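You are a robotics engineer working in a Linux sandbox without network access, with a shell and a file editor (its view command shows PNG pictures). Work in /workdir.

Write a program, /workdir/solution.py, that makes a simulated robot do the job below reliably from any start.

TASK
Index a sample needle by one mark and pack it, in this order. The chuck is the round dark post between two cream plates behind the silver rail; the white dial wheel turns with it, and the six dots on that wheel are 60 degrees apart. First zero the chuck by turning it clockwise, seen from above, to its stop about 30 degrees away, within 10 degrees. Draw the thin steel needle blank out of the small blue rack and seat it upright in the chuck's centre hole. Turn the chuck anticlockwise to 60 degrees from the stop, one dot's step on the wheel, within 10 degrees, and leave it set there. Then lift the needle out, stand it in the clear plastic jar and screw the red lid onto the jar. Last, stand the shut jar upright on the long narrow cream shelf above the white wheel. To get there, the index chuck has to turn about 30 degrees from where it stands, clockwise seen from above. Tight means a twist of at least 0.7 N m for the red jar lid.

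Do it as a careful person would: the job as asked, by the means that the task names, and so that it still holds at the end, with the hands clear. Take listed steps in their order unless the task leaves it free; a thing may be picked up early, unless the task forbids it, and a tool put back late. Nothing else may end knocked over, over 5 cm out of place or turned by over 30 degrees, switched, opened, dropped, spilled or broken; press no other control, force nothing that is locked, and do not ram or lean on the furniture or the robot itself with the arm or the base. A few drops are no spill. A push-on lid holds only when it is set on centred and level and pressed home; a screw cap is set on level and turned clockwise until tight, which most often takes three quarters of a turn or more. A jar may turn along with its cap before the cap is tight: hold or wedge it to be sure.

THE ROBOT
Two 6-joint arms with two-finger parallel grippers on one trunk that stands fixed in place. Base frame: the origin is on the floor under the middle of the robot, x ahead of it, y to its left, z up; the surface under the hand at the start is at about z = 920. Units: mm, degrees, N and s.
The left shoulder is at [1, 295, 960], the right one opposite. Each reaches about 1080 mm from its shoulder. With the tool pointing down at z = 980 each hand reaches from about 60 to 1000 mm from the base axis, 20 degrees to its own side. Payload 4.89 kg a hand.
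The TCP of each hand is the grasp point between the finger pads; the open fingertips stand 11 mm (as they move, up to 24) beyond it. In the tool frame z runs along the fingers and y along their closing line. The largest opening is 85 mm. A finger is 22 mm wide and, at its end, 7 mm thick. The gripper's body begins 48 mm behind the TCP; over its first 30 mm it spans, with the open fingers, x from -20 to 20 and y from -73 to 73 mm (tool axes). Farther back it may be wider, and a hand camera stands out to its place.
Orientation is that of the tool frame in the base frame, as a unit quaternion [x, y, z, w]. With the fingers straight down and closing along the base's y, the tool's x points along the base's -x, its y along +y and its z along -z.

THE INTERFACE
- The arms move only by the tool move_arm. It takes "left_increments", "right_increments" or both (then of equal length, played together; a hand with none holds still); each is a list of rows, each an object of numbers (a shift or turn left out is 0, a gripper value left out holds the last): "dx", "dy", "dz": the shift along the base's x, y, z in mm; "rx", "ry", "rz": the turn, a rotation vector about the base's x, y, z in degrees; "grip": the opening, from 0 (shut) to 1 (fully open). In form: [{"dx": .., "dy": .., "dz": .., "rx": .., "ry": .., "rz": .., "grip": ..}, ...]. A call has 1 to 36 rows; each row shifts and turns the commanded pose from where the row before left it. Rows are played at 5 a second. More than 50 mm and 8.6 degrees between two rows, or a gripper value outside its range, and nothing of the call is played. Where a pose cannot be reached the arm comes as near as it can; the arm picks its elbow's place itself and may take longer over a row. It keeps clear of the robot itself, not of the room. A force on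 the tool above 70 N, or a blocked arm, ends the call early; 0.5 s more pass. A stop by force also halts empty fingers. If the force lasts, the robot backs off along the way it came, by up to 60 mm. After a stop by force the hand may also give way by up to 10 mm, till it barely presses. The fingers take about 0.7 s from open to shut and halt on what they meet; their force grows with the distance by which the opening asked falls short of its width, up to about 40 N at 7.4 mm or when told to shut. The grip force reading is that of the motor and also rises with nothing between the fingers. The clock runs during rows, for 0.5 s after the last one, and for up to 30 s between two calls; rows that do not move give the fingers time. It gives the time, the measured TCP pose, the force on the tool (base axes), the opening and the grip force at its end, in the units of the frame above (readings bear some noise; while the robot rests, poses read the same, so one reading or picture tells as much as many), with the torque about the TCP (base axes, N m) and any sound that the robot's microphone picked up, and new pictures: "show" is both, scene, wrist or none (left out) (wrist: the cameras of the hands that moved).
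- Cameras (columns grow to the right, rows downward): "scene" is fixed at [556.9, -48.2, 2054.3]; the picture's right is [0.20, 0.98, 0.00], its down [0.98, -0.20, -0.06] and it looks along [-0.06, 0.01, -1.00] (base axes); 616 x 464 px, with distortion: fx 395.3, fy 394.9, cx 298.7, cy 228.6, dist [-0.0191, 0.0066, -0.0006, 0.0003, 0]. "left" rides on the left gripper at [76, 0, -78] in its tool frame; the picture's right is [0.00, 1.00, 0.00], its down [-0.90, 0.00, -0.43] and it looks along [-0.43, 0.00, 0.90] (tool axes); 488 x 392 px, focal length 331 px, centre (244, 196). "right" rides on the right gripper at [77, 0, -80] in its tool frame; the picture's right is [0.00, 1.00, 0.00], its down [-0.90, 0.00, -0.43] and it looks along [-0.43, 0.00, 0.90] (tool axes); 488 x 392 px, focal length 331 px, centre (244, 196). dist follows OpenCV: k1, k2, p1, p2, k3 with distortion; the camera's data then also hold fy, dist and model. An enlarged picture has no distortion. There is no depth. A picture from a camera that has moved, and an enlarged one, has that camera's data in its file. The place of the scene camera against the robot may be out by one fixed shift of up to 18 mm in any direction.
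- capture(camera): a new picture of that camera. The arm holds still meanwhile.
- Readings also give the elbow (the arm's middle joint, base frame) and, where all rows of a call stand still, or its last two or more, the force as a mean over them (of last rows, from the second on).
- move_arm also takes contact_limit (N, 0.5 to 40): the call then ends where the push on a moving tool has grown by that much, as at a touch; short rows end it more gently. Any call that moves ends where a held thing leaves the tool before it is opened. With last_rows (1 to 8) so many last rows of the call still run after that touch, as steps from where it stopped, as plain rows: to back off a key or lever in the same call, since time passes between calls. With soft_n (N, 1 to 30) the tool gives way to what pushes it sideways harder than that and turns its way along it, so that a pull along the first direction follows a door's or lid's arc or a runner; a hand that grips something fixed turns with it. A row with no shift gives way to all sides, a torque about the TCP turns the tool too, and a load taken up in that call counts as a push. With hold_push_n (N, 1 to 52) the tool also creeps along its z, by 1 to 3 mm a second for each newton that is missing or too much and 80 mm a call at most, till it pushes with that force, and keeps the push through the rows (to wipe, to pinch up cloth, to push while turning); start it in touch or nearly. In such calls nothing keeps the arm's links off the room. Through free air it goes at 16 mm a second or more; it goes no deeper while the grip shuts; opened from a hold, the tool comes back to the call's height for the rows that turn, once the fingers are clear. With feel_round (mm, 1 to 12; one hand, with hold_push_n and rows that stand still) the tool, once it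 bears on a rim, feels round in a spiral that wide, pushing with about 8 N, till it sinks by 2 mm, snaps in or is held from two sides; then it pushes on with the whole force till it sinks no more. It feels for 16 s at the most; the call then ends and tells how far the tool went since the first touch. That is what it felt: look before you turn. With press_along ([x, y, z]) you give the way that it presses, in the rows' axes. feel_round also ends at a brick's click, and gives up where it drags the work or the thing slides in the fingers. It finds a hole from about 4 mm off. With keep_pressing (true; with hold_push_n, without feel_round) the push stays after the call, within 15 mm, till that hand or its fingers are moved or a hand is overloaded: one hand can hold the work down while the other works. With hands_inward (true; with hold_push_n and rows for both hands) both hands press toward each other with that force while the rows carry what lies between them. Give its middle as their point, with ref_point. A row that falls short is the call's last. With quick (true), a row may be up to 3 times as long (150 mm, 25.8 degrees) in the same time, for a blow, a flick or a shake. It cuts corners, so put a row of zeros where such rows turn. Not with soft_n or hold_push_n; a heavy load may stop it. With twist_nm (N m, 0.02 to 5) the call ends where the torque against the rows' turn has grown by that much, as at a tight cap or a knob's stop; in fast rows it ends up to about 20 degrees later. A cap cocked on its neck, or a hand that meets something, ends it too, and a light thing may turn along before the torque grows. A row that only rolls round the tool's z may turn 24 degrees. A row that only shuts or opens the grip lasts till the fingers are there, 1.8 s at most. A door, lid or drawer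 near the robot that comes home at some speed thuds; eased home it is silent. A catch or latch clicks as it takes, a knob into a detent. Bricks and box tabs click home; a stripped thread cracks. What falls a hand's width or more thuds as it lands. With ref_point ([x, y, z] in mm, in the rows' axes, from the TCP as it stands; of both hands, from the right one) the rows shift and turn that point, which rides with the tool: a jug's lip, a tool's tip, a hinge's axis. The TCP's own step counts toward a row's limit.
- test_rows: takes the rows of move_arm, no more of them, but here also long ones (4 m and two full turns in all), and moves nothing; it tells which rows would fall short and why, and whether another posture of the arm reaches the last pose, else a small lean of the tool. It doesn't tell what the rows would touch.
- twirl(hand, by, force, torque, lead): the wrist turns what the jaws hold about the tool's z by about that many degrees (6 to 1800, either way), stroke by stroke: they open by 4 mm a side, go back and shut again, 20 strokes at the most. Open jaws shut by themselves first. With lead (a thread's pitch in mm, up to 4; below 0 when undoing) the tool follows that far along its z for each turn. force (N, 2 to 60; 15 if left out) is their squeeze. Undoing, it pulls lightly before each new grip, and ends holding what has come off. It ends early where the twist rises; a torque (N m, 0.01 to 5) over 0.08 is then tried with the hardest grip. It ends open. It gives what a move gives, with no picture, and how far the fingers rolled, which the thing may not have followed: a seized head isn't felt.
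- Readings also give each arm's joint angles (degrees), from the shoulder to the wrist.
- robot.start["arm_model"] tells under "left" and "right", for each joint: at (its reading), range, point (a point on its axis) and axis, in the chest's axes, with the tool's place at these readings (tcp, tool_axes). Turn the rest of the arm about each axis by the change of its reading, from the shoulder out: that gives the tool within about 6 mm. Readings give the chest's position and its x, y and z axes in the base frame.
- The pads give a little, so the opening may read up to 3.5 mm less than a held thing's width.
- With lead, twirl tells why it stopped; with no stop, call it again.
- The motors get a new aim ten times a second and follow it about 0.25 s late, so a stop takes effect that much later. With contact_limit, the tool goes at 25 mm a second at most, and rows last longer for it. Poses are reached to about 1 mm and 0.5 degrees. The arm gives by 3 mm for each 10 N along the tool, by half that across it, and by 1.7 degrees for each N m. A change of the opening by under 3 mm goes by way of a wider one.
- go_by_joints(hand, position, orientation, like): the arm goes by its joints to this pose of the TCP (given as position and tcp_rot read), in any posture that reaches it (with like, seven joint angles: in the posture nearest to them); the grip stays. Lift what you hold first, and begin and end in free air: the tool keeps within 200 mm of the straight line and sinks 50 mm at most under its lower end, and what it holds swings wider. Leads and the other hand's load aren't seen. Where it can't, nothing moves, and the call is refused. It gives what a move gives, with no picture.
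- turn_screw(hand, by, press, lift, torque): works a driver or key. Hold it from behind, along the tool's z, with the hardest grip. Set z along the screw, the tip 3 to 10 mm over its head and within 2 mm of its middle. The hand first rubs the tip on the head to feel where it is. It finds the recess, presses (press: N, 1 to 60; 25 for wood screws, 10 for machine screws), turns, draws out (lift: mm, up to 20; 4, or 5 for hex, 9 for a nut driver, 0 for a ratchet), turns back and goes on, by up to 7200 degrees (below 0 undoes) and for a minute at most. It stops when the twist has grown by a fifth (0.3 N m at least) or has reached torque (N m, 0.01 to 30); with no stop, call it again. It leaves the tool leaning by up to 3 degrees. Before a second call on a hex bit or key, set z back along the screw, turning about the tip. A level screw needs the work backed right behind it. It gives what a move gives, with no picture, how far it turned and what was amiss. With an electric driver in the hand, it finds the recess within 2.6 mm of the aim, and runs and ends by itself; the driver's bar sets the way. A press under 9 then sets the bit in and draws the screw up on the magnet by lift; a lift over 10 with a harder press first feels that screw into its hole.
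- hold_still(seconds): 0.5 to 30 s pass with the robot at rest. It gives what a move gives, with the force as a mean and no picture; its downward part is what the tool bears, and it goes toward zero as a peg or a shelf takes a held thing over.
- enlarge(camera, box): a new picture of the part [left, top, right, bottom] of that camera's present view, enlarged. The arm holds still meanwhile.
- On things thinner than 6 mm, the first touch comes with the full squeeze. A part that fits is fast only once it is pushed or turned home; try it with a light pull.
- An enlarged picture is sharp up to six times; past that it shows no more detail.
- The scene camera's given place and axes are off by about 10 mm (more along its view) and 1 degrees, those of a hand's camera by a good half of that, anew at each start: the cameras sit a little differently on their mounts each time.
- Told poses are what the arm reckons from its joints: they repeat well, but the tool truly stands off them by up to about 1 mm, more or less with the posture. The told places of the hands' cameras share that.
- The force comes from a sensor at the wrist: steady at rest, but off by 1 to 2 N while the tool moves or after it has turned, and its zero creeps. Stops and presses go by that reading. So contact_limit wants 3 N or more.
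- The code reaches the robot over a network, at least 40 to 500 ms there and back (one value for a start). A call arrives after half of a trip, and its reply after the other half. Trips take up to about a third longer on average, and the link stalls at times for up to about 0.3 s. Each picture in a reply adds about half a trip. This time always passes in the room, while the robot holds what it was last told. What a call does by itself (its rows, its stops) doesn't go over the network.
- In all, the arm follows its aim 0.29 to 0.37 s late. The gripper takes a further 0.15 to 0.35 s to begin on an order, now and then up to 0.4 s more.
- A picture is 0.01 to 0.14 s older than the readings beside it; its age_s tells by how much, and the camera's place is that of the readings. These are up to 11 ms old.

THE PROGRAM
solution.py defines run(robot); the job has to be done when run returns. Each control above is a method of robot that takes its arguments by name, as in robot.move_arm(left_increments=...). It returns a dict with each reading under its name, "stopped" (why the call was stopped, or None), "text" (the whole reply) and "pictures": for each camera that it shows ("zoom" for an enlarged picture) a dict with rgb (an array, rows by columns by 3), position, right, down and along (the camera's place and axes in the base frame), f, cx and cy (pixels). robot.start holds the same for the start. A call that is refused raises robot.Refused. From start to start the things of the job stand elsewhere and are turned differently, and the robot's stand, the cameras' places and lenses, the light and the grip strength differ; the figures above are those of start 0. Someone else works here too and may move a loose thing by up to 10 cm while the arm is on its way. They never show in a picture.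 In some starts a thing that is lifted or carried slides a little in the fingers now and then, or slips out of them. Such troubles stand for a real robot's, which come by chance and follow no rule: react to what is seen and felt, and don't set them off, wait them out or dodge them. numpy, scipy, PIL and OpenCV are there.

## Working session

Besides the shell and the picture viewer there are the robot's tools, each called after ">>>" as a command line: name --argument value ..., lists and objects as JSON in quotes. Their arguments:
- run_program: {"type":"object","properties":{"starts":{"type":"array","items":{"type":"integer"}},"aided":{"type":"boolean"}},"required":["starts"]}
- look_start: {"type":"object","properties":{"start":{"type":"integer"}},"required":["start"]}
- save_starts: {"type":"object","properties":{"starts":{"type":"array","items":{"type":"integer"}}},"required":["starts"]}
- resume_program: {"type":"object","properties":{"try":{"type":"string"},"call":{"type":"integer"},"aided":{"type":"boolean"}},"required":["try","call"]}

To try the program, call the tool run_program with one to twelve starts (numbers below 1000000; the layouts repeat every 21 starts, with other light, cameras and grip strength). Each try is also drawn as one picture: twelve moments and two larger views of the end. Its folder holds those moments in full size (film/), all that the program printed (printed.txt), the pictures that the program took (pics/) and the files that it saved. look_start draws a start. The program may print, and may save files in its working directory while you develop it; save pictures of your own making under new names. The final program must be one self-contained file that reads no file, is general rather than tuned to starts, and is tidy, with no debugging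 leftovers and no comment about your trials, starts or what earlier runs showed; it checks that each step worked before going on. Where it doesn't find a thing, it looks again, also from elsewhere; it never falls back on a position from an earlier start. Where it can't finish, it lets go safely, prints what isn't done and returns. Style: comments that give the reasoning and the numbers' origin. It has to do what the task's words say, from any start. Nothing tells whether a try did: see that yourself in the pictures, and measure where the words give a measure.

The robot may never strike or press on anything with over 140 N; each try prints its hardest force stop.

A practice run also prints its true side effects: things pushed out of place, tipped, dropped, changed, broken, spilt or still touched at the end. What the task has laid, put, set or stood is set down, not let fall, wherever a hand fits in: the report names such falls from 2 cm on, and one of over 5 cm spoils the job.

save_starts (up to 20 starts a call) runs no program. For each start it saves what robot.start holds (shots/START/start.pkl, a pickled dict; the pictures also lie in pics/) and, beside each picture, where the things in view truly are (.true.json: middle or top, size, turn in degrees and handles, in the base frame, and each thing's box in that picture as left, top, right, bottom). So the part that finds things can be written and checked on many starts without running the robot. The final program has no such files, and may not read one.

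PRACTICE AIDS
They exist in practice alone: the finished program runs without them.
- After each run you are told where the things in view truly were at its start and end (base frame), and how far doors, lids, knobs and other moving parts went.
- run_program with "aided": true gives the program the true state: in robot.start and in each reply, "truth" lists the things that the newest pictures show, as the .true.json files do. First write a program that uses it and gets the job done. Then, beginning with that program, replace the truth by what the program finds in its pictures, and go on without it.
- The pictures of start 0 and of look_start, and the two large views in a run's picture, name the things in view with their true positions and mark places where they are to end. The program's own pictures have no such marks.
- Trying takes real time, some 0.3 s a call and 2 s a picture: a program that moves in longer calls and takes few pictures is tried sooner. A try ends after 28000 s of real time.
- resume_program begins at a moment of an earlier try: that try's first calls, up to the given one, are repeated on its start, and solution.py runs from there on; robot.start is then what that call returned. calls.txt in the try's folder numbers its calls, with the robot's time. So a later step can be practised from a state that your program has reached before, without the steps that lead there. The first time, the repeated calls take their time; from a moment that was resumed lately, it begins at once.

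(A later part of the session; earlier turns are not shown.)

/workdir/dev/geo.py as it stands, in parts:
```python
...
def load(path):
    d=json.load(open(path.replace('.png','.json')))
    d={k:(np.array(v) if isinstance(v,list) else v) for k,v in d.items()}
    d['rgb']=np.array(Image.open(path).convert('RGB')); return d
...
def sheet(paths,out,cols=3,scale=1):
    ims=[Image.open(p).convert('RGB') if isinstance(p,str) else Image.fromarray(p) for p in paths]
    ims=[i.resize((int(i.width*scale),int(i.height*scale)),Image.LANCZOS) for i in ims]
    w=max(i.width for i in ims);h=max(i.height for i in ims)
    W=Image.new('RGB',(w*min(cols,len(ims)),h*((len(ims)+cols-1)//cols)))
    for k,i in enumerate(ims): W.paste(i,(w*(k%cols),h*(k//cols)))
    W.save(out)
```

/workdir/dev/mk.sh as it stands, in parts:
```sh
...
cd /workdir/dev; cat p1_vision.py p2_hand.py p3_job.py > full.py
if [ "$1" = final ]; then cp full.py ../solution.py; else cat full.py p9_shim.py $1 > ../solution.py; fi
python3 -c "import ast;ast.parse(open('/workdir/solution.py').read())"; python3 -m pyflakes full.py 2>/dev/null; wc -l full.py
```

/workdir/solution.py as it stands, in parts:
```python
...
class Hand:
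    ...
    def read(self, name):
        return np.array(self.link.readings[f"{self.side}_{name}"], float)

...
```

View /workdir/runs/061_start14709/film.png

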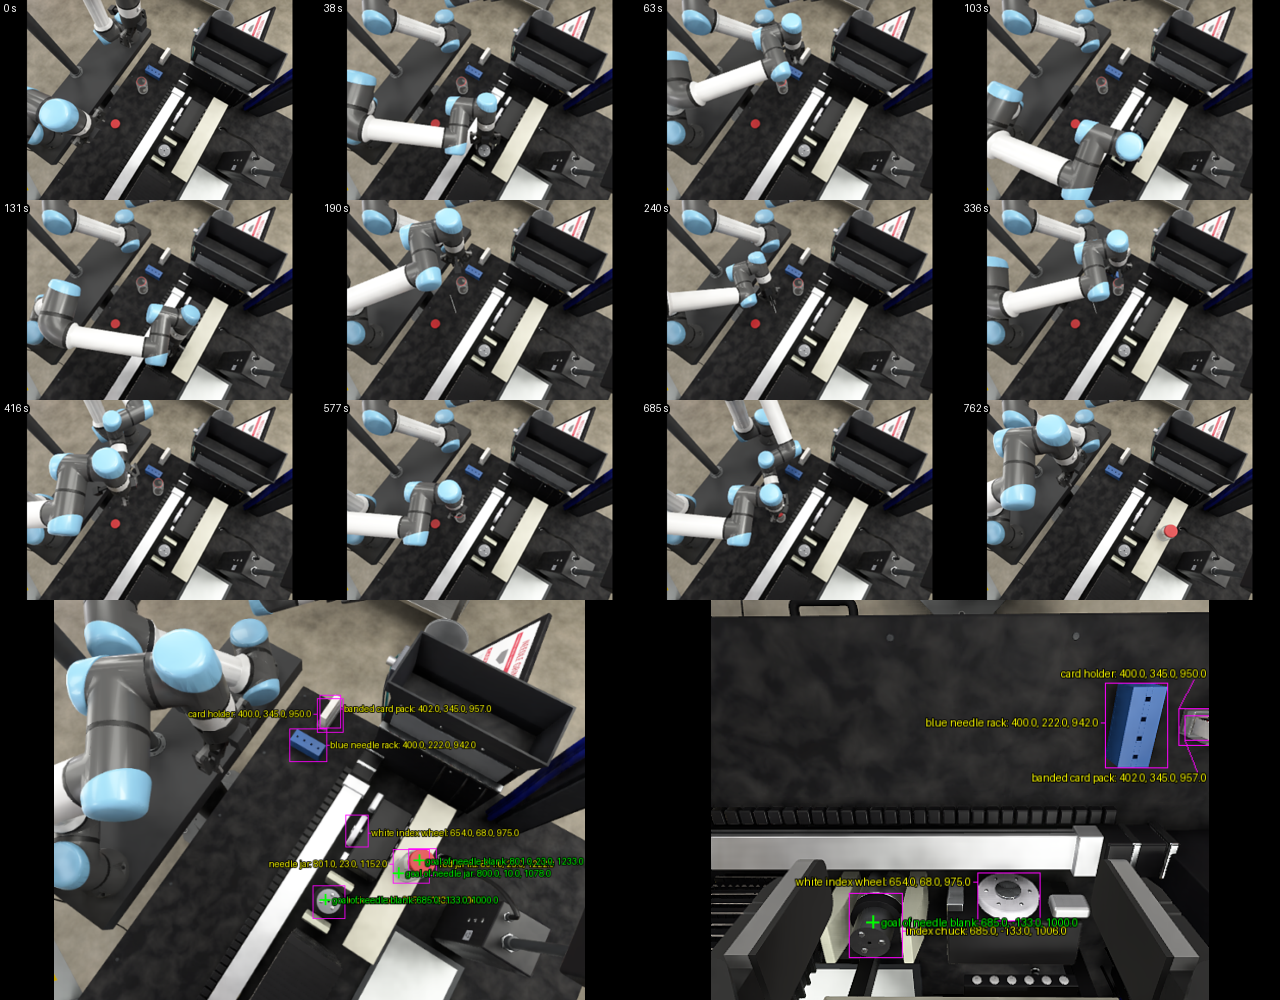

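```bash
cd /workdir/runs; for d in 061_start*; do echo -n "$d printed: "; wc -c < $d/printed.txt; done; ls 061_start14709; head -c 1500 061_start14709/calls.txt; wc 061_start14709/calls.txt; ls 061_start14709/pics | head -5;  ls 061_start14709/pics/*.png | wc -l
```

```text
061_start14700 printed: 0
061_start14701 printed: 0
061_start14702 printed: 0
061_start14703 printed: 0
061_start14704 printed: 0
061_start14705 printed: 0
061_start14706 printed: 0
061_start14707 printed: 0
061_start14708 printed: 0
061_start14709 printed: 0
061_start14710 printed: 0
061_start14711 printed: 0
calls.txt
film
film.png
pics
printed.txt
solution.py
1 8.0 s move_arm
2 10.0 s move_arm
3 12.4 s move_arm
4 12.5 s capture
5 13.2 s enlarge
6 15.5 s move_arm
7 15.7 s enlarge
8 17.8 s move_arm
9 18.0 s enlarge
10 19.9 s move_arm
11 20.1 s enlarge
12 23.0 s move_arm
13 23.2 s enlarge
14 25.5 s move_arm
15 25.6 s enlarge
16 27.6 s move_arm
17 27.7 s enlarge
18 31.5 s move_arm
19 31.6 s enlarge
20 32.4 s capture
21 35.2 s move_arm
22 35.4 s enlarge
23 37.7 s move_arm
24 40.1 s move_arm
25 41.9 s move_arm
26 46.2 s move_arm
27 47.9 s move_arm
28 49.3 s move_arm
29 51.3 s move_arm
30 51.5 s enlarge
31 53.0 s move_arm
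32 56.6 s move_arm
33 56.7 s capture
34 58.1 s move_arm
35 58.3 s capture
36 60.7 s move_arm
37 60.9 s capture
38 63.1 s move_arm
39 63.4 s enlarge
40 64.9 s move_arm
41 65.1 s enlarge
42 68.7 s move_arm
43 68.9 s enlarge
44 70.6 s move_arm
45 70.8 s enlarge
46 73.6 s move_arm
47 75.6 s move_arm
48 78.6 s move_arm
49 82.0 s move_arm
50 82.1 s enlarge
51 84.2 s move_arm
52 84.4 s enlarge
53 85.7 s move_arm
54 86.9 s move_arm
55 88.0 s move_arm
56 89.2 s move_arm
57 95.7 s move_arm
58 95.9 s enlarge
59 98.0 s move_arm
60 99.8 s move_arm
61 103.3 s move_arm
62 103.5 s enlarge
63 106.8 s move_arm
64 106.9 s enlarge
65 110.2 s move_arm
66 110.4 s enlarge
67 112.7 s move_arm
68 115.1 s move_arm
69 116.8 s move_arm
70 121.0 s move_arm
71 122.8 s move_arm
72 124.2 s move_arm
73 126.4 s move_arm
74 126.5 s enlarge
75 128.9 s move_arm
76 131.3 s move_arm
77 133.3 s move_arm
78 137.4 s move_arm
79 139.2 s move_arm
80 140.6 s move_ 391 1564 7941 061_start14709/calls.txt
000_left.json
000_left.png
000_right.json
000_right.png
000_scene.json
104
```

```bash
cd /workdir/dev; cat show.py | head -30; ls ../runs/061_start14709/pics/*.png | xargs -n1 basename | tr '\n' ' '; python3 show.py 061_start14709 $(seq -s, 26 3 97) 6 0.45
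```

```text
import sys,glob
from geo import *
a=sys.argv[1].split('_');run=sorted(glob.glob(f'/workdir/runs/{int(a[0]):03d}_start'+(a[1] if len(a)>1 else '*')))[0]
f=[x for x in sorted(glob.glob(run+'/pics/*.png')) if '000_' not in x]
if len(sys.argv)>2 and sys.argv[2]!='all': f=[f[i] for i in eval('np.r_['+sys.argv[2]+']') if i<len(f)]
print([x.split('/')[-1][:-4] for x in f])
sheet(f,'/workdir/dev/m.png',int(sys.argv[3]) if len(sys.argv)>3 else 4,float(sys.argv[4]) if len(sys.argv)>4 else .7)
000_left.png 000_right.png 000_scene.png 005_right.png 006_zoom.png 009_zoom.png 011_zoom.png 014_zoom.png 016_zoom.png 019_zoom.png 021_zoom.png 024_zoom.png 025_right.png 027_zoom.png 038_zoom.png 042_right.png 044_right.png 046_right.png 049_zoom.png 051_zoom.png 054_zoom.png 056_zoom.png 063_zoom.png 065_zoom.png 073_zoom.png 078_zoom.png 080_zoom.png 083_zoom.png 093_zoom.png 103_zoom.png 105_zoom.png 108_zoom.png 110_zoom.png 120_zoom.png 123_right.png 125_right.png 128_zoom.png 130_zoom.png 132_zoom.png 136_right.png 138_right.png 140_right.png 143_right.png 145_right.png 147_right.png 149_zoom.png 159_right.png 161_right.png 163_right.png 165_right.png 179_zoom.png 182_right.png 184_zoom.png 187_zoom.png 189_zoom.png 192_right.png 194_right.png 197_right.png 199_right.png 201_right.png 203_right.png 217_zoom.png 220_right.png 222_zoom.png 224_zoom.png 227_zoom.png 230_right.png 232_right.png 234_right.png 236_right.png 238_right.png 240_right.png 275_zoom.png 279_right.png 281_right.png 283_zoom.png 285_zoom.png 287_zoom.png 290_right.png 293_right.png 295_right.png 297_right.png 299_right.png 301_zoom.png 310_right.png 312_right.png 314_right.png 316_right.png 346_right.png 350_zoom.png 358_right.png 360_zoom.png 364_right.png 366_right.png 368_zoom.png 375_zoom.png 380_right.png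 384_zoom.png 387_zoom.png 392_zoom.png 395_right.png 429_right.png 432_right.png 440_right.png Traceback (most recent call last):
  File "/workdir/dev/show.py", line 3, in <module>
    a=sys.argv[1].split('_');run=sorted(glob.glob(f'/workdir/runs/{int(a[0]):03d}_start'+(a[1] if len(a)>1 else '*')))[0]
                                 ~~~~~~~~~~~~~~~~~~~~~~~~~~~~~~~~~~~~~~~~~~~~~~~~~~~~~~~~~~~~~~~~~~~~~~~~~~~~~~~~~~~~~^^^
IndexError: list index out of range
```

```bash
cd /workdir/dev; python3 show.py 61_14709 32:92 10 0.36
```

```text
['125_right', '128_zoom', '130_zoom', '132_zoom', '136_right', '138_right', '140_right', '143_right', '145_right', '147_right', '149_zoom', '159_right', '161_right', '163_right', '165_right', '179_zoom', '182_right', '184_zoom', '187_zoom', '189_zoom', '192_right', '194_right', '197_right', '199_right', '201_right', '203_right', '217_zoom', '220_right', '222_zoom', '224_zoom', '227_zoom', '230_right', '232_right', '234_right', '236_right', '238_right', '240_right', '275_zoom', '279_right', '281_right', '283_zoom', '285_zoom', '287_zoom', '290_right', '293_right', '295_right', '297_right', '299_right', '301_zoom', '310_right', '312_right', '314_right', '316_right', '346_right', '350_zoom', '358_right', '360_zoom', '364_right', '366_right', '368_zoom']
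```

View /workdir/dev/m.png

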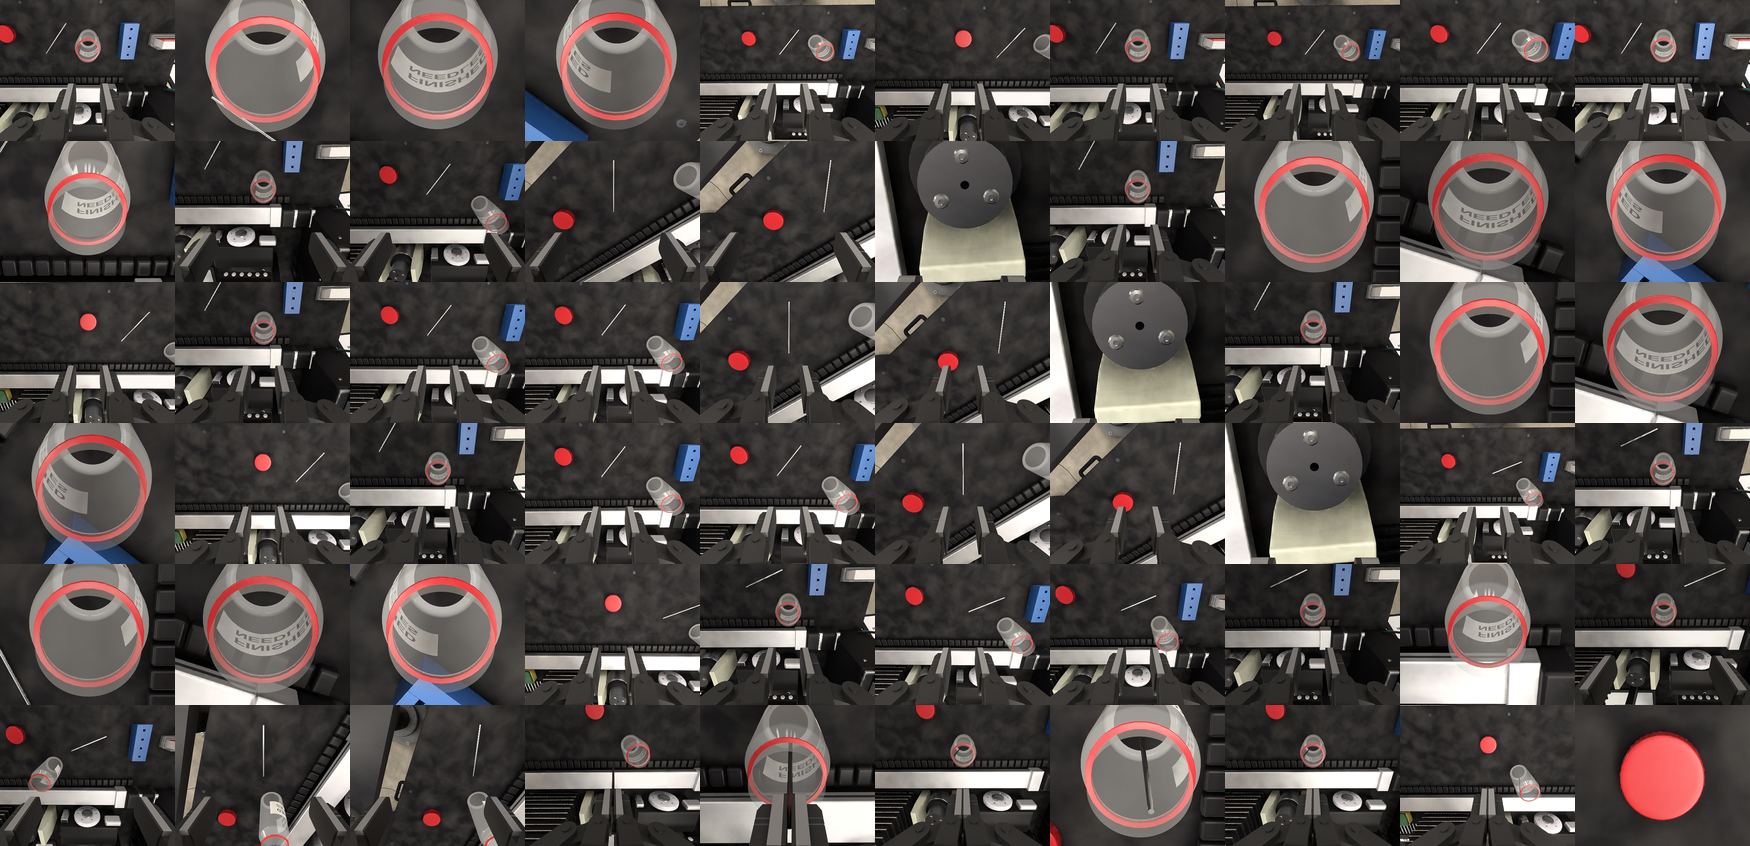

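>>> run_program --starts '[14712,14713,14714,14715,14716,14717,14718,14719,14720,16802,16809,16811]'

```text
start 14712: the program ran to its end; ended at 335 s after 178 calls; force stops 0; side effects: none; picture: runs/062_start14712/film.png
truly, at the start (base frame, mm): index chuck middle [685.0, -133.0, 1006.0], turned to 30.0 degrees (shut 0.0, open 240.0); needle blank middle [366.0, 111.0, 986.0], turned -90.0 degrees; index chuck bore top [685.0, -133.0, 1000.0], turned -60.0 degrees; needle jar middle [441.0, 9.0, 994.0], turned -31.0 degrees; narrow feed shelf top [800.0, 10.0, 1078.0], turned -90.0 degrees; blue needle rack middle [400.0, 113.0, 942.0], turned 0.0 degrees; red jar lid middle [380.0, -150.0, 927.0], turned -90.0 degrees; needle pallet middle [711.0, -322.0, 1196.0], turned -90.0 degrees; banded card pack middle [402.0, 345.0, 957.0], turned -90.0 degrees; needle pallet middle [710.0, -321.0, 1176.0], turned -90.0 degrees; white index wheel middle [654.0, 68.0, 975.0], turned to 30.0 degrees (shut 0.0, open 240.0); needle pallet middle [710.0, -322.0, 1135.0], turned -90.0 degrees; card holder middle [400.0, 345.0, 950.0], turned -90.0 degrees; needle pallet middle [711.0, -321.0, 1114.0], turned -91.0 degrees; needle pallet middle [710.0, -323.0, 1094.0], turned -90.0 degrees; needle pallet middle [711.0, -322.0, 1073.0], turned -90.0 degrees
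truly, at the end (base frame, mm): index chuck middle [685.0, -133.0, 1006.0], turned to 62.0 degrees (shut 0.0, open 240.0); needle blank middle [789.0, 17.0, 1141.0], turned 85.0 degrees; index chuck bore top [685.0, -133.0, 1000.0], turned -28.0 degrees; needle jar middle [799.0, 22.0, 1152.0], turned 23.0 degrees; blue needle rack middle [400.0, 113.0, 942.0], turned 0.0 degrees; banded card pack middle [402.0, 345.0, 957.0], turned -90.0 degrees; card holder middle [400.0, 345.0, 950.0], turned -90.0 degrees; red jar lid middle [799.0, 22.0, 1222.0], turned -103.0 degrees; white index wheel middle [654.0, 68.0, 975.0], turned to 62.0 degrees (shut 0.0, open 240.0)
truly, parts that move: index chuck turns from 0 (shut) to 240 (open) degrees: 30 at the start, 0.6 to 62 on the way, 62 at the end; white index wheel turns from 0 (shut) to 240 (open) degrees: 30 at the start, 0.6 to 62 on the way, 62 at the end

start 14713: the program ran to its end; ended at 337 s after 185 calls; force stops 0; side effects: none; picture: runs/062_start14713/film.png
truly, at the start (base frame, mm): index chuck middle [685.0, -133.0, 1006.0], turned to 30.0 degrees (shut 0.0, open 240.0); needle blank middle [366.0, 117.0, 986.0], turned -90.0 degrees; index chuck bore top [685.0, -133.0, 1000.0], turned -60.0 degrees; needle jar middle [359.0, 29.0, 994.0], turned -105.0 degrees; narrow feed shelf top [800.0, 10.0, 1078.0], turned -90.0 degrees; blue needle rack middle [400.0, 119.0, 942.0], turned 0.0 degrees; red jar lid middle [380.0, -150.0, 927.0], turned -90.0 degrees; banded card pack middle [402.0, 345.0, 957.0], turned -90.0 degrees; needle pallet middle [711.0, -322.0, 1196.0], turned -90.0 degrees; card holder middle [400.0, 345.0, 950.0], turned -90.0 degrees; white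 index wheel middle [654.0, 68.0, 975.0], turned to 30.0 degrees (shut 0.0, open 240.0); needle pallet middle [710.0, -321.0, 1176.0], turned -91.0 degrees; needle pallet middle [711.0, -323.0, 1155.0], turned -90.0 degrees; needle pallet middle [710.0, -322.0, 1135.0], turned -90.0 degrees; needle pallet middle [711.0, -321.0, 1114.0], turned -91.0 degrees
truly, at the end (base frame, mm): index chuck middle [685.0, -133.0, 1006.0], turned to 60.1 degrees (shut 0.0, open 240.0); needle blank middle [790.0, 18.0, 1141.0], turned -11.0 degrees; index chuck bore top [685.0, -133.0, 1000.0], turned -30.0 degrees; needle jar middle [799.0, 25.0, 1152.0], turned -55.0 degrees; narrow feed shelf top [800.0, 10.0, 1078.0], turned -90.0 degrees; blue needle rack middle [400.0, 119.0, 942.0], turned 0.0 degrees; banded card pack middle [402.0, 345.0, 957.0], turned -90.0 degrees; card holder middle [400.0, 345.0, 950.0], turned -90.0 degrees; red jar lid middle [799.0, 25.0, 1222.0], turned -118.0 degrees; white index wheel middle [654.0, 68.0, 975.0], turned to 60.1 degrees (shut 0.0, open 240.0)
truly, parts that move: index chuck turns from 0 (shut) to 240 (open) degrees: 30 at the start, 0.3 to 60.1 on the way, 60.1 at the end; white index wheel turns from 0 (shut) to 240 (open) degrees: 30 at the start, 0.3 to 60.1 on the way, 60.1 at the end

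start 14714: the program ran to its end; ended at 373 s after 174 calls; force stops 0; side effects: none; picture: runs/062_start14714/film.png
truly, at the start (base frame, mm): index chuck middle [685.0, -133.0, 1006.0], turned to 30.0 degrees (shut 0.0, open 240.0); needle blank middle [440.0, 148.0, 986.0], turned -90.0 degrees; index chuck bore top [685.0, -133.0, 1000.0], turned -60.0 degrees; needle jar middle [452.0, -60.0, 994.0], turned 2.0 degrees; narrow feed shelf top [800.0, 10.0, 1078.0], turned -90.0 degrees; needle pallet middle [711.0, -322.0, 1196.0], turned -90.0 degrees; needle pallet middle [710.0, -321.0, 1176.0], turned -90.0 degrees; needle pallet middle [711.0, -323.0, 1155.0], turned -89.0 degrees; needle pallet middle [710.0, -322.0, 1135.0], turned -90.0 degrees; needle pallet middle [711.0, -321.0, 1114.0], turned -91.0 degrees; red jar lid middle [380.0, -150.0, 927.0], turned -90.0 degrees; needle pallet middle [710.0, -323.0, 1094.0], turned -90.0 degrees; needle pallet middle [711.0, -322.0, 1073.0], turned -90.0 degrees; needle pallet middle [710.0, -321.0, 1053.0], turned -90.0 degrees; blue needle rack middle [474.0, 150.0, 942.0], turned 0.0 degrees; needle pallet middle [711.0, -323.0, 1033.0], turned -90.0 degrees
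truly, at the end (base frame, mm): index chuck middle [685.0, -133.0, 1006.0], turned to 60.3 degrees (shut 0.0, open 240.0); needle blank middle [804.0, 31.0, 1141.0], turned 0.0 degrees; index chuck bore top [685.0, -133.0, 1000.0], turned -30.0 degrees; needle jar middle [798.0, 21.0, 1152.0], turned 63.0 degrees; narrow feed shelf top [800.0, 10.0, 1078.0], turned -90.0 degrees; banded card pack middle [402.0, 345.0, 957.0], turned -90.0 degrees; blue needle rack middle [475.0, 149.0, 942.0], turned 1.0 degrees; card holder middle [400.0, 345.0, 950.0], turned -90.0 degrees; red jar lid middle [798.0, 21.0, 1222.0], turned -103.0 degrees; white index wheel middle [654.0, 68.0, 975.0], turned to 60.3 degrees (shut 0.0, open 240.0)
truly, parts that move: index chuck turns from 0 (shut) to 240 (open) degrees: 30 at the start, 0.3 to 60.3 on the way, 60.3 at the end; white index wheel turns from 0 (shut) to 240 (open) degrees: 30 at the start, 0.3 to 60.3 on the way, 60.3 at the end

start 14715: the program ran to its end; ended at 347 s after 191 calls; force stops 0; side effects: none; picture: runs/062_start14715/film.png
truly, at the start (base frame, mm): index chuck middle [685.0, -133.0, 1006.0], turned to 30.0 degrees (shut 0.0, open 240.0); needle blank middle [366.0, 116.0, 986.0], turned -90.0 degrees; index chuck bore top [685.0, -133.0, 1000.0], turned -60.0 degrees; needle jar middle [311.0, 25.0, 994.0], turned 172.0 degrees; narrow feed shelf top [800.0, 10.0, 1078.0], turned -90.0 degrees; blue needle rack middle [400.0, 118.0, 942.0], turned 0.0 degrees; red jar lid middle [380.0, -150.0, 927.0], turned -90.0 degrees; banded card pack middle [402.0, 345.0, 957.0], turned -90.0 degrees; needle pallet middle [711.0, -322.0, 1196.0], turned -90.0 degrees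; white index wheel middle [654.0, 68.0, 975.0], turned to 30.0 degrees (shut 0.0, open 240.0); needle pallet middle [710.0, -321.0, 1176.0], turned -91.0 degrees; card holder middle [400.0, 345.0, 950.0], turned -90.0 degrees; needle pallet middle [711.0, -323.0, 1155.0], turned -90.0 degrees; needle pallet middle [710.0, -322.0, 1135.0], turned -90.0 degrees; needle pallet middle [711.0, -321.0, 1114.0], turned -91.0 degrees
truly, at the end (base frame, mm): index chuck middle [685.0, -133.0, 1006.0], turned to 61.4 degrees (shut 0.0, open 240.0); needle blank middle [786.0, 25.0, 1141.0], turned -9.0 degrees; index chuck bore top [685.0, -133.0, 1000.0], turned -29.0 degrees; needle jar middle [797.0, 22.0, 1152.0], turned -137.0 degrees; narrow feed shelf top [800.0, 10.0, 1078.0], turned -90.0 degrees; blue needle rack middle [401.0, 117.0, 942.0], turned 0.0 degrees; banded card pack middle [402.0, 345.0, 957.0], turned -90.0 degrees; card holder middle [400.0, 345.0, 950.0], turned -90.0 degrees; red jar lid middle [797.0, 22.0, 1222.0], turned -106.0 degrees; white index wheel middle [654.0, 68.0, 975.0], turned to 61.4 degrees (shut 0.0, open 240.0)
truly, parts that move: index chuck turns from 0 (shut) to 240 (open) degrees: 30 at the start, 0.6 to 61.4 on the way, 61.4 at the end; white index wheel turns from 0 (shut) to 240 (open) degrees: 30 at the start, 0.6 to 61.4 on the way, 61.4 at the end

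start 14716: the program ran to its end; ended at 396 s after 187 calls; force stops 0; side effects: none; picture: runs/062_start14716/film.png
truly, at the start (base frame, mm): index chuck middle [685.0, -183.0, 1006.0], turned to 30.0 degrees (shut 0.0, open 240.0); needle blank middle [366.0, 141.0, 986.0], turned -90.0 degrees; index chuck bore top [685.0, -183.0, 1000.0], turned -60.0 degrees; needle jar middle [462.0, -142.0, 994.0], turned -65.0 degrees; narrow feed shelf top [800.0, -40.0, 1078.0], turned -90.0 degrees; needle pallet middle [711.0, -372.0, 1196.0], turned -90.0 degrees; needle pallet middle [710.0, -371.0, 1176.0], turned -91.0 degrees; needle pallet middle [711.0, -373.0, 1155.0], turned -90.0 degrees; needle pallet middle [710.0, -372.0, 1135.0], turned -90.0 degrees; needle pallet middle [711.0, -371.0, 1114.0], turned -91.0 degrees; needle pallet middle [710.0, -373.0, 1094.0], turned -90.0 degrees; needle pallet middle [711.0, -372.0, 1073.0], turned -90.0 degrees; blue needle rack middle [400.0, 143.0, 942.0], turned 0.0 degrees; needle pallet middle [710.0, -371.0, 1053.0], turned -91.0 degrees; needle pallet middle [711.0, -373.0, 1033.0], turned -90.0 degrees; needle pallet middle [710.0, -372.0, 1012.0], turned -90.0 degrees
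truly, at the end (base frame, mm): index chuck middle [685.0, -183.0, 1006.0], turned to 60.0 degrees (shut 0.0, open 240.0); needle blank middle [804.0, -18.0, 1141.0], turned 98.0 degrees; index chuck bore top [685.0, -183.0, 1000.0], turned -30.0 degrees; needle jar middle [799.0, -29.0, 1152.0], turned 7.0 degrees; narrow feed shelf top [800.0, -40.0, 1078.0], turned -90.0 degrees; blue needle rack middle [400.0, 142.0, 942.0], turned 0.0 degrees; banded card pack middle [402.0, 295.0, 957.0], turned -90.0 degrees; red jar lid middle [799.0, -29.0, 1222.0], turned -100.0 degrees; white index wheel middle [654.0, 18.0, 975.0], turned to 60.0 degrees (shut 0.0, open 240.0); card holder middle [400.0, 295.0, 950.0], turned -90.0 degrees
truly, parts that move: index chuck turns from 0 (shut) to 240 (open) degrees: 30 at the start, 0.3 to 60 on the way, 60 at the end; white index wheel turns from 0 (shut) to 240 (open) degrees: 30 at the start, 0.3 to 60 on the way, 60 at the end

start 14717: the program ran to its end; ended at 371 s after 186 calls; force stops 0; side effects: none; picture: runs/062_start14717/film.png
truly, at the start (base frame, mm): index chuck middle [685.0, -133.0, 1006.0], turned to 30.0 degrees (shut 0.0, open 240.0); needle blank middle [366.0, 105.0, 986.0], turned -90.0 degrees; index chuck bore top [685.0, -133.0, 1000.0], turned -60.0 degrees; needle jar middle [464.0, -107.0, 994.0], turned -134.0 degrees; narrow feed shelf top [800.0, 10.0, 1078.0], turned -90.0 degrees; blue needle rack middle [400.0, 107.0, 942.0], turned 0.0 degrees; red jar lid middle [380.0, -150.0, 927.0], turned -90.0 degrees; white index wheel middle [654.0, 68.0, 975.0], turned to 30.0 degrees (shut 0.0, open 240.0); needle pallet middle [711.0, -322.0, 1196.0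], turned -90.0 degrees; banded card pack middle [402.0, 345.0, 957.0], turned -90.0 degrees; needle pallet middle [710.0, -321.0, 1176.0], turned -91.0 degrees; needle pallet middle [711.0, -323.0, 1155.0], turned -90.0 degrees; card holder middle [400.0, 345.0, 950.0], turned -90.0 degrees; needle pallet middle [710.0, -322.0, 1135.0], turned -90.0 degrees; needle pallet middle [711.0, -321.0, 1114.0], turned -91.0 degrees
truly, at the end (base frame, mm): index chuck middle [685.0, -133.0, 1006.0], turned to 59.8 degrees (shut 0.0, open 240.0); needle blank middle [809.0, 26.0, 1141.0], turned 96.0 degrees; index chuck bore top [685.0, -133.0, 1000.0], turned -30.0 degrees; needle jar middle [799.0, 21.0, 1152.0], turned -64.0 degrees; narrow feed shelf top [800.0, 10.0, 1078.0], turned -90.0 degrees; blue needle rack middle [400.0, 106.0, 942.0], turned 1.0 degrees; banded card pack middle [402.0, 345.0, 957.0], turned -90.0 degrees; card holder middle [400.0, 345.0, 950.0], turned -90.0 degrees; red jar lid middle [799.0, 21.0, 1222.0], turned -86.0 degrees; white index wheel middle [654.0, 68.0, 975.0], turned to 59.8 degrees (shut 0.0, open 240.0)
truly, parts that move: index chuck turns from 0 (shut) to 240 (open) degrees: 30 at the start, 0 to 59.8 on the way, 59.8 at the end; white index wheel turns from 0 (shut) to 240 (open) degrees: 30 at the start, -0 to 59.8 on the way, 59.8 at the end

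start 14718: the program ran to its end; ended at 333 s after 175 calls; force stops 0; side effects: none; picture: runs/062_start14718/film.png
truly, at the start (base frame, mm): index chuck middle [735.0, -183.0, 1006.0], turned to 30.0 degrees (shut 0.0, open 240.0); needle blank middle [416.0, 174.0, 986.0], turned -90.0 degrees; index chuck bore top [735.0, -183.0, 1000.0], turned -60.0 degrees; needle jar middle [399.0, 15.0, 994.0], turned 65.0 degrees; narrow feed shelf top [850.0, -40.0, 1078.0], turned -90.0 degrees; blue needle rack middle [450.0, 176.0, 942.0], turned 0.0 degrees; banded card pack middle [452.0, 295.0, 957.0], turned -90.0 degrees; card holder middle [450.0, 295.0, 950.0], turned -90.0 degrees; red jar lid middle [430.0, -200.0, 927.0], turned -90.0 degrees
truly, at the end (base frame, mm): index chuck middle [735.0, -183.0, 1006.0], turned to 59.9 degrees (shut 0.0, open 240.0); needle blank middle [862.0, -31.0, 1141.0], turned -21.0 degrees; index chuck bore top [735.0, -183.0, 1000.0], turned -30.0 degrees; needle jar middle [850.0, -28.0, 1152.0], turned 106.0 degrees; narrow feed shelf top [850.0, -40.0, 1078.0], turned -90.0 degrees; blue needle rack middle [451.0, 175.0, 942.0], turned 1.0 degrees; banded card pack middle [452.0, 295.0, 957.0], turned -90.0 degrees
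truly, parts that move: index chuck turns from 0 (shut) to 240 (open) degrees: 30 at the start, 0 to 59.9 on the way, 59.9 at the end; white index wheel turns from 0 (shut) to 240 (open) degrees: 30 at the start, -0 to 59.9 on the way, 59.9 at the end

start 14719: the program ran to its end; ended at 367 s after 191 calls; force stops 0; side effects: none; picture: runs/062_start14719/film.png
truly, at the start (base frame, mm): index chuck middle [685.0, -133.0, 1006.0], turned to 30.0 degrees (shut 0.0, open 240.0); needle blank middle [366.0, 196.0, 986.0], turned -90.0 degrees; index chuck bore top [685.0, -133.0, 1000.0], turned -60.0 degrees; needle jar middle [309.0, 92.0, 994.0], turned -171.0 degrees; narrow feed shelf top [800.0, 10.0, 1078.0], turned -90.0 degrees; blue needle rack middle [400.0, 198.0, 942.0], turned 0.0 degrees; banded card pack middle [402.0, 345.0, 957.0], turned -90.0 degrees; card holder middle [400.0, 345.0, 950.0], turned -90.0 degrees; red jar lid middle [380.0, -150.0, 927.0], turned -90.0 degrees; needle pallet middle [711.0, -322.0, 1196.0], turned -90.0 degrees; white index wheel middle [654.0, 68.0, 975.0], turned to 30.0 degrees (shut 0.0, open 240.0); needle pallet middle [710.0, -321.0, 1176.0], turned -90.0 degrees; needle pallet middle [711.0, -323.0, 1155.0], turned -89.0 degrees; needle pallet middle [710.0, -322.0, 1135.0], turned -90.0 degrees
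truly, at the end (base frame, mm): index chuck middle [685.0, -133.0, 1006.0], turned to 62.0 degrees (shut 0.0, open 240.0); needle blank middle [788.0, 18.0, 1141.0], turned -26.0 degrees; index chuck bore top [685.0, -133.0, 1000.0], turned -28.0 degrees; needle jar middle [798.0, 21.0, 1152.0], turned -135.0 degrees; narrow feed shelf top [800.0, 10.0, 1078.0], turned -90.0 degrees; banded card pack middle [402.0, 345.0, 957.0], turned -90.0 degrees; blue needle rack middle [401.0, 197.0, 942.0], turned 1.0 degrees; card holder middle [400.0, 345.0, 950.0], turned -90.0 degrees; red jar lid middle [798.0, 21.0, 1222.0], turned -103.0 degrees; white index wheel middle [654.0, 68.0, 975.0], turned to 62.0 degrees (shut 0.0, open 240.0)
truly, parts that move: index chuck turns from 0 (shut) to 240 (open) degrees: 30 at the start, 0.4 to 62 on the way, 62 at the end; white index wheel turns from 0 (shut) to 240 (open) degrees: 30 at the start, 0.4 to 62 on the way, 62 at the end

start 14720: the program ran to its end; ended at 343 s after 176 calls; force stops 0; side effects: none; picture: runs/062_start14720/film.png
truly, at the start (base frame, mm): index chuck middle [685.0, -133.0, 1006.0], turned to 30.0 degrees (shut 0.0, open 240.0); needle blank middle [366.0, 186.0, 986.0], turned -90.0 degrees; index chuck bore top [685.0, -133.0, 1000.0], turned -60.0 degrees; needle jar middle [467.0, 100.0, 994.0], turned -12.0 degrees; narrow feed shelf top [800.0, 10.0, 1078.0], turned -90.0 degrees; blue needle rack middle [400.0, 188.0, 942.0], turned 0.0 degrees; banded card pack middle [402.0, 345.0, 957.0], turned -90.0 degrees; red jar lid middle [380.0, -150.0, 927.0], turned -90.0 degrees; card holder middle [400.0, 345.0, 950.0], turned -90.0 degrees; needle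 pallet middle [711.0, -322.0, 1196.0], turned -90.0 degrees; white index wheel middle [654.0, 68.0, 975.0], turned to 30.0 degrees (shut 0.0, open 240.0); needle pallet middle [710.0, -321.0, 1176.0], turned -91.0 degrees; needle pallet middle [711.0, -323.0, 1155.0], turned -90.0 degrees; needle pallet middle [710.0, -322.0, 1135.0], turned -90.0 degrees; needle pallet middle [711.0, -321.0, 1114.0], turned -91.0 degrees
truly, at the end (base frame, mm): index chuck middle [685.0, -133.0, 1006.0], turned to 60.9 degrees (shut 0.0, open 240.0); needle blank middle [811.0, 23.0, 1141.0], turned 71.0 degrees; index chuck bore top [685.0, -133.0, 1000.0], turned -29.0 degrees; needle jar middle [800.0, 23.0, 1152.0], turned 30.0 degrees; banded card pack middle [402.0, 345.0, 957.0], turned -90.0 degrees; blue needle rack middle [400.0, 188.0, 942.0], turned 0.0 degrees; card holder middle [400.0, 345.0, 950.0], turned -90.0 degrees; red jar lid middle [800.0, 23.0, 1222.0], turned -110.0 degrees; white index wheel middle [654.0, 68.0, 975.0], turned to 60.9 degrees (shut 0.0, open 240.0)
truly, parts that move: index chuck turns from 0 (shut) to 240 (open) degrees: 30 at the start, 0.2 to 60.9 on the way, 60.9 at the end; white index wheel turns from 0 (shut) to 240 (open) degrees: 30 at the start, 0.2 to 60.9 on the way, 60.9 at the end

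start 16802: the program ran to its end; ended at 354 s after 188 calls; force stops 0; side effects: none; picture: runs/062_start16802/film.png
truly, at the start (base frame, mm): index chuck middle [685.0, -133.0, 1006.0], turned to 30.0 degrees (shut 0.0, open 240.0); needle blank middle [366.0, 109.0, 986.0], turned -90.0 degrees; index chuck bore top [685.0, -133.0, 1000.0], turned -60.0 degrees; needle jar middle [328.0, -66.0, 994.0], turned -30.0 degrees; narrow feed shelf top [800.0, 10.0, 1078.0], turned -90.0 degrees; blue needle rack middle [400.0, 111.0, 942.0], turned 0.0 degrees; banded card pack middle [402.0, 345.0, 957.0], turned -90.0 degrees; white index wheel middle [654.0, 68.0, 975.0], turned to 30.0 degrees (shut 0.0, open 240.0); red jar lid middle [380.0, -150.0, 927.0], turned -90.0 degrees; card holder middle [400.0, 345.0, 950.0], turned -90.0 degrees; needle pallet middle [711.0, -322.0, 1196.0], turned -90.0 degrees; needle pallet middle [710.0, -321.0, 1176.0], turned -90.0 degrees; needle pallet middle [711.0, -323.0, 1155.0], turned -89.0 degrees
truly, at the end (base frame, mm): index chuck middle [685.0, -133.0, 1006.0], turned to 61.6 degrees (shut 0.0, open 240.0); needle blank middle [793.0, 14.0, 1141.0], turned -18.0 degrees; index chuck bore top [685.0, -133.0, 1000.0], turned -28.0 degrees; needle jar middle [800.0, 21.0, 1152.0], turned 14.0 degrees; blue needle rack middle [400.0, 111.0, 942.0], turned 0.0 degrees; banded card pack middle [402.0, 345.0, 957.0], turned -90.0 degrees; card holder middle [400.0, 345.0, 950.0], turned -90.0 degrees; red jar lid middle [800.0, 21.0, 1222.0], turned -100.0 degrees; white index wheel middle [654.0, 68.0, 975.0], turned to 61.6 degrees (shut 0.0, open 240.0)
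truly, parts that move: index chuck turns from 0 (shut) to 240 (open) degrees: 30 at the start, 0.5 to 61.6 on the way, 61.6 at the end; white index wheel turns from 0 (shut) to 240 (open) degrees: 30 at the start, 0.5 to 61.6 on the way, 61.6 at the end

start 16809: the program ran to its end; ended at 372 s after 190 calls; force stops 0; side effects: none; picture: runs/062_start16809/film.png
truly, at the start (base frame, mm): index chuck middle [685.0, -133.0, 1006.0], turned to 30.0 degrees (shut 0.0, open 240.0); needle blank middle [366.0, 220.0, 986.0], turned -90.0 degrees; index chuck bore top [685.0, -133.0, 1000.0], turned -60.0 degrees; needle jar middle [398.0, 104.0, 994.0], turned 128.0 degrees; narrow feed shelf top [800.0, 10.0, 1078.0], turned -90.0 degrees; red jar lid middle [380.0, -150.0, 927.0], turned -90.0 degrees; blue needle rack middle [400.0, 222.0, 942.0], turned 0.0 degrees; banded card pack middle [402.0, 345.0, 957.0], turned -90.0 degrees; needle pallet middle [711.0, -322.0, 1196.0], turned -90.0 degrees; card holder middle [400.0, 345.0, 950.0], turned -90.0 degrees; needle pallet middle [710.0, -321.0, 1176.0], turned -91.0 degrees; needle pallet middle [711.0, -323.0, 1155.0], turned -90.0 degrees; needle pallet middle [710.0, -322.0, 1135.0], turned -90.0 degrees; white index wheel middle [654.0, 68.0, 975.0], turned to 30.0 degrees (shut 0.0, open 240.0); needle pallet middle [711.0, -321.0, 1114.0], turned -91.0 degrees; needle pallet middle [710.0, -323.0, 1094.0], turned -90.0 degrees
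truly, at the end (base frame, mm): index chuck middle [685.0, -133.0, 1006.0], turned to 59.8 degrees (shut 0.0, open 240.0); needle blank middle [809.0, 20.0, 1141.0], turned 76.0 degrees; index chuck bore top [685.0, -133.0, 1000.0], turned -30.0 degrees; needle jar middle [799.0, 22.0, 1152.0], turned 172.0 degrees; narrow feed shelf top [800.0, 10.0, 1078.0], turned -90.0 degrees; banded card pack middle [402.0, 345.0, 957.0], turned -90.0 degrees; card holder middle [400.0, 345.0, 950.0], turned -90.0 degrees; blue needle rack middle [400.0, 221.0, 942.0], turned 1.0 degrees; red jar lid middle [799.0, 22.0, 1222.0], turned -106.0 degrees; white index wheel middle [654.0, 68.0, 975.0], turned to 59.8 degrees (shut 0.0, open 240.0)
truly, parts that move: index chuck turns from 0 (shut) to 240 (open) degrees: 30 at the start, 0.1 to 59.8 on the way, 59.8 at the end; white index wheel turns from 0 (shut) to 240 (open) degrees: 30 at the start, 0.1 to 59.8 on the way, 59.8 at the end

start 16811: the program ran to its end; ended at 367 s after 193 calls; force stops 0; side effects: none; picture: runs/062_start16811/film.png
truly, at the start (base frame, mm): index chuck middle [685.0, -133.0, 1006.0], turned to 30.0 degrees (shut 0.0, open 240.0); needle blank middle [440.0, 149.0, 986.0], turned -90.0 degrees; index chuck bore top [685.0, -133.0, 1000.0], turned -60.0 degrees; needle jar middle [401.0, -229.0, 994.0], turned 21.0 degrees; narrow feed shelf top [800.0, 10.0, 1078.0], turned -90.0 degrees; needle pallet middle [711.0, -322.0, 1196.0], turned -90.0 degrees; needle pallet middle [710.0, -321.0, 1176.0], turned -91.0 degrees; needle pallet middle [711.0, -323.0, 1155.0], turned -90.0 degrees; needle pallet middle [710.0, -322.0, 1135.0], turned -90.0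 degrees; needle pallet middle [711.0, -321.0, 1114.0], turned -91.0 degrees; needle pallet middle [710.0, -323.0, 1094.0], turned -90.0 degrees; needle pallet middle [711.0, -322.0, 1073.0], turned -90.0 degrees; needle pallet middle [710.0, -321.0, 1053.0], turned -91.0 degrees; needle pallet middle [711.0, -323.0, 1033.0], turned -90.0 degrees; start button middle [163.0, -678.0, 1220.0], slid to -0.0 (shut 0.0, open 4.0); needle pallet middle [710.0, -322.0, 1012.0], turned -90.0 degrees
truly, at the end (base frame, mm): index chuck middle [685.0, -133.0, 1006.0], turned to 59.8 degrees (shut 0.0, open 240.0); needle blank middle [799.0, 11.0, 1141.0], turned 35.0 degrees; index chuck bore top [685.0, -133.0, 1000.0], turned -30.0 degrees; needle jar middle [799.0, 21.0, 1152.0], turned 115.0 degrees; narrow feed shelf top [800.0, 10.0, 1078.0], turned -90.0 degrees; banded card pack middle [402.0, 345.0, 957.0], turned -90.0 degrees; blue needle rack middle [477.0, 150.0, 942.0], turned 0.0 degrees; card holder middle [400.0, 345.0, 950.0], turned -90.0 degrees; red jar lid middle [799.0, 21.0, 1222.0], turned -101.0 degrees; white index wheel middle [654.0, 68.0, 975.0], turned to 59.8 degrees (shut 0.0, open 240.0)
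truly, parts that move: index chuck turns from 0 (shut) to 240 (open) degrees: 30 at the start, 0.3 to 59.8 on the way, 59.8 at the end; start button slides from 0 (shut) to 4 (open) mm: -0 at the start, -0 to -0 on the way, -0 at the end; white index wheel turns from 0 (shut) to 240 (open) degrees: 30 at the start, 0.3 to 59.8 on the way, 59.8 at the end
```

```bash
cd /workdir/dev; cat > audit.py <<'E'
import glob,json,os,re,numpy as np
from geo import sheet
runs=sorted(glob.glob('/workdir/runs/06[12]_start*'))
files=[]
for r in runs:
    calls=[l.split()[3] for l in open(r+'/calls.txt')]
    s=''.join({'move_arm':'m','capture':'C','enlarge':'Z'}.get(c,'?') for c in calls)
    s=re.sub('m+',lambda m:str(len(m.group())) if len(m.group())>1 else '',s)
    print(r[-5:],os.path.getsize(r+'/printed.txt'),open(r+'/solution.py').read()==open('/workdir/solution.py').read(),s[11:])
    pics=[p for p in sorted(glob.glob(r+'/pics/*.png')) if '000_' not in p]
    # the last close-up of the chuck before the hand leaves it for the jar
    j=[json.load(open(p[:-4]+'.json')) for p in pics]
    x=[d['position'][0] for d in j]
    caps=[i for i,p in enumerate(pics) if 'right' in p and i>25]
    files.append(pics[caps[0]-2 if '14709' not in r else caps[0]-3])
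sheet(files,'/workdir/dev/m.png',8,.42)
E
python3 audit.py
```

```text
14700 0 True Z7Z2CCCZZZZ4ZZ5Z3ZZZ7Z7ZZZZ4C2Z7CZ3CCCZZ4C3ZZ4Z2C28C2C7C
14701 0 True Z7Z2CCCZZZZ4ZZZ3ZZZ7Z7ZZZZ4C2Z7CZ3CCCZZ4C3ZZ4Z2C34C2C7C
14702 0 True Z7Z2CCCZZZZ4ZZ2Z3ZZZ7Z7ZZZZ4C2Z7CZZ3CCCCZ7CZZ4C3ZZ4Z2C32C2C7C
14703 0 True Z7Z2CCCZZZZ4ZZZ3ZZZ7Z7ZZZZ4C2Z7CZZZ3CCCZZ4C3ZZ4Z2C30C2C7C
14704 0 True Z7Z2CCCZZZZ4ZZZ3ZZZ7Z7ZZZZ4C2Z7CZ3CCCZZ4C3ZZ4Z2C29C2C7C
14705 0 True Z7Z2CCCZZZZ4ZZ3Z3ZZZ7Z7ZZZZ4C2Z7CZ3CCCCZ7CZZ4C3ZZ4Z2C35C2C7C
14706 0 True Z7Z2CCCZZZZ4ZZ4Z3ZZZ7Z7ZZZZ4C2Z7CZ3CCCZZ4C3ZZ4Z2C27C2C7C
14707 0 True Z7Z2CCCZZZZ4ZZ5Z3ZZZ7Z7ZZZZ4C2Z7CZ3CCCCZ7CZZ4C3ZZ4Z2C32C2C7C
14708 0 True Z7Z2CCCZZZZ4ZZ4Z3ZZZ7Z7ZZZZ4C2Z7CZ3CCCZZ4C3ZZ4Z2C29C2C7C
14709 0 True Z7Z2CCCZZZZ4ZZ5Z3ZZZ7Z7ZZZZ7Z2CCZZZ2CCCCCCZ7CCCC11Z2CZZZ2CCCCCC11Z2CZZZ2CCCCCC30Z2CCZZZ2CCCCCZ7CCCC27C2Z7CZ3CCZ5Z4C3ZZ4Z2C31C2C7C
14710 0 True Z7Z2CCCZZZZ4ZZ5Z3ZZZ7Z7ZZZZ4C2Z7CZZ3CCCZZ4C3ZZ4Z2C27C2C7C
14711 0 True Z7Z2CCCZZZZ4ZZZ3ZZZ7Z7ZZZZ4C2Z7CZZ3CCCCZ7CZZ4C3ZZ4Z2C31C2C7C
14712 0 True Z7Z2CCCZZZZ4ZZ2Z3ZZZ7Z7ZZZZ4C2Z7CZZZ3CCCZZ4C3ZZ4Z2C27C2C7C
14713 0 True Z7Z2CCCZZZZ4ZZZ3ZZZ7Z7ZZZZ4C2Z7CZ3CCCCZ7CZZ4C3ZZ4Z2C27C2C7C
14714 0 True Z7Z2CCCZZZZ4ZZZ3ZZZ7Z7ZZZZ4C2Z7CZ3CCCZZ4C3ZZ4Z2C28C2C7C
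14715 0 True Z7Z2CCCZZZZ4ZZ5Z3ZZZ7Z7ZZZZ4C2Z7CZZ3CCCCZ7CZZ4C3ZZ4Z2C27C2C7C
14716 0 True Z7Z2CCCZZZZ4ZZ3Z3ZZZ7Z7ZZZZ4C2Z7CZ3CCCCZ7CZZ4C3ZZ4Z2C27C2C7C
14717 0 True Z7Z2CCCZZZZ4ZZ2Z3ZZZ7Z7ZZZZ4C2Z7CZ3CCCCZ7CZZ4C3ZZ4Z2C27C2C7C
14718 0 True Z7Z2CCCZZZZ4ZZ2Z3ZZZ7Z7ZZZZ4C2Z7CZ3CCCZZ4C3ZZ4Z2C28C2C7C
14719 0 True Z7Z2CCCZZZZ4ZZ2Z3ZZZ7Z7ZZZZ4C2Z7CZZZ3CCCCZ7CZZ4C3ZZ4Z2C28C2C7C
14720 0 True Z7Z2CCCZZZZ4ZZ3Z3ZZZ7Z7ZZZZ4C2Z7CZ3CCCZZ4C3ZZ4Z2C28C2C7C
16802 0 True Z7Z2CCCZZZZ4ZZ3Z3ZZZ7Z7ZZZZ4C2Z7CZ3CCCCZ7CZZ4C3ZZ4Z2C28C2C7C
16809 0 True Z7Z2CCCZZZZ4ZZ4Z3ZZZ7Z7ZZZZ4C2Z7CZ3CCCCZ7CZZ4C3ZZ4Z2C29C2C7C
16811 0 True Z7Z2CCCZZZZ4ZZ2Z3ZZZ7Z7ZZZZ4C2Z7CZ3CCCCZ7CZZ4C3ZZ4Z2C34C2C7C
```

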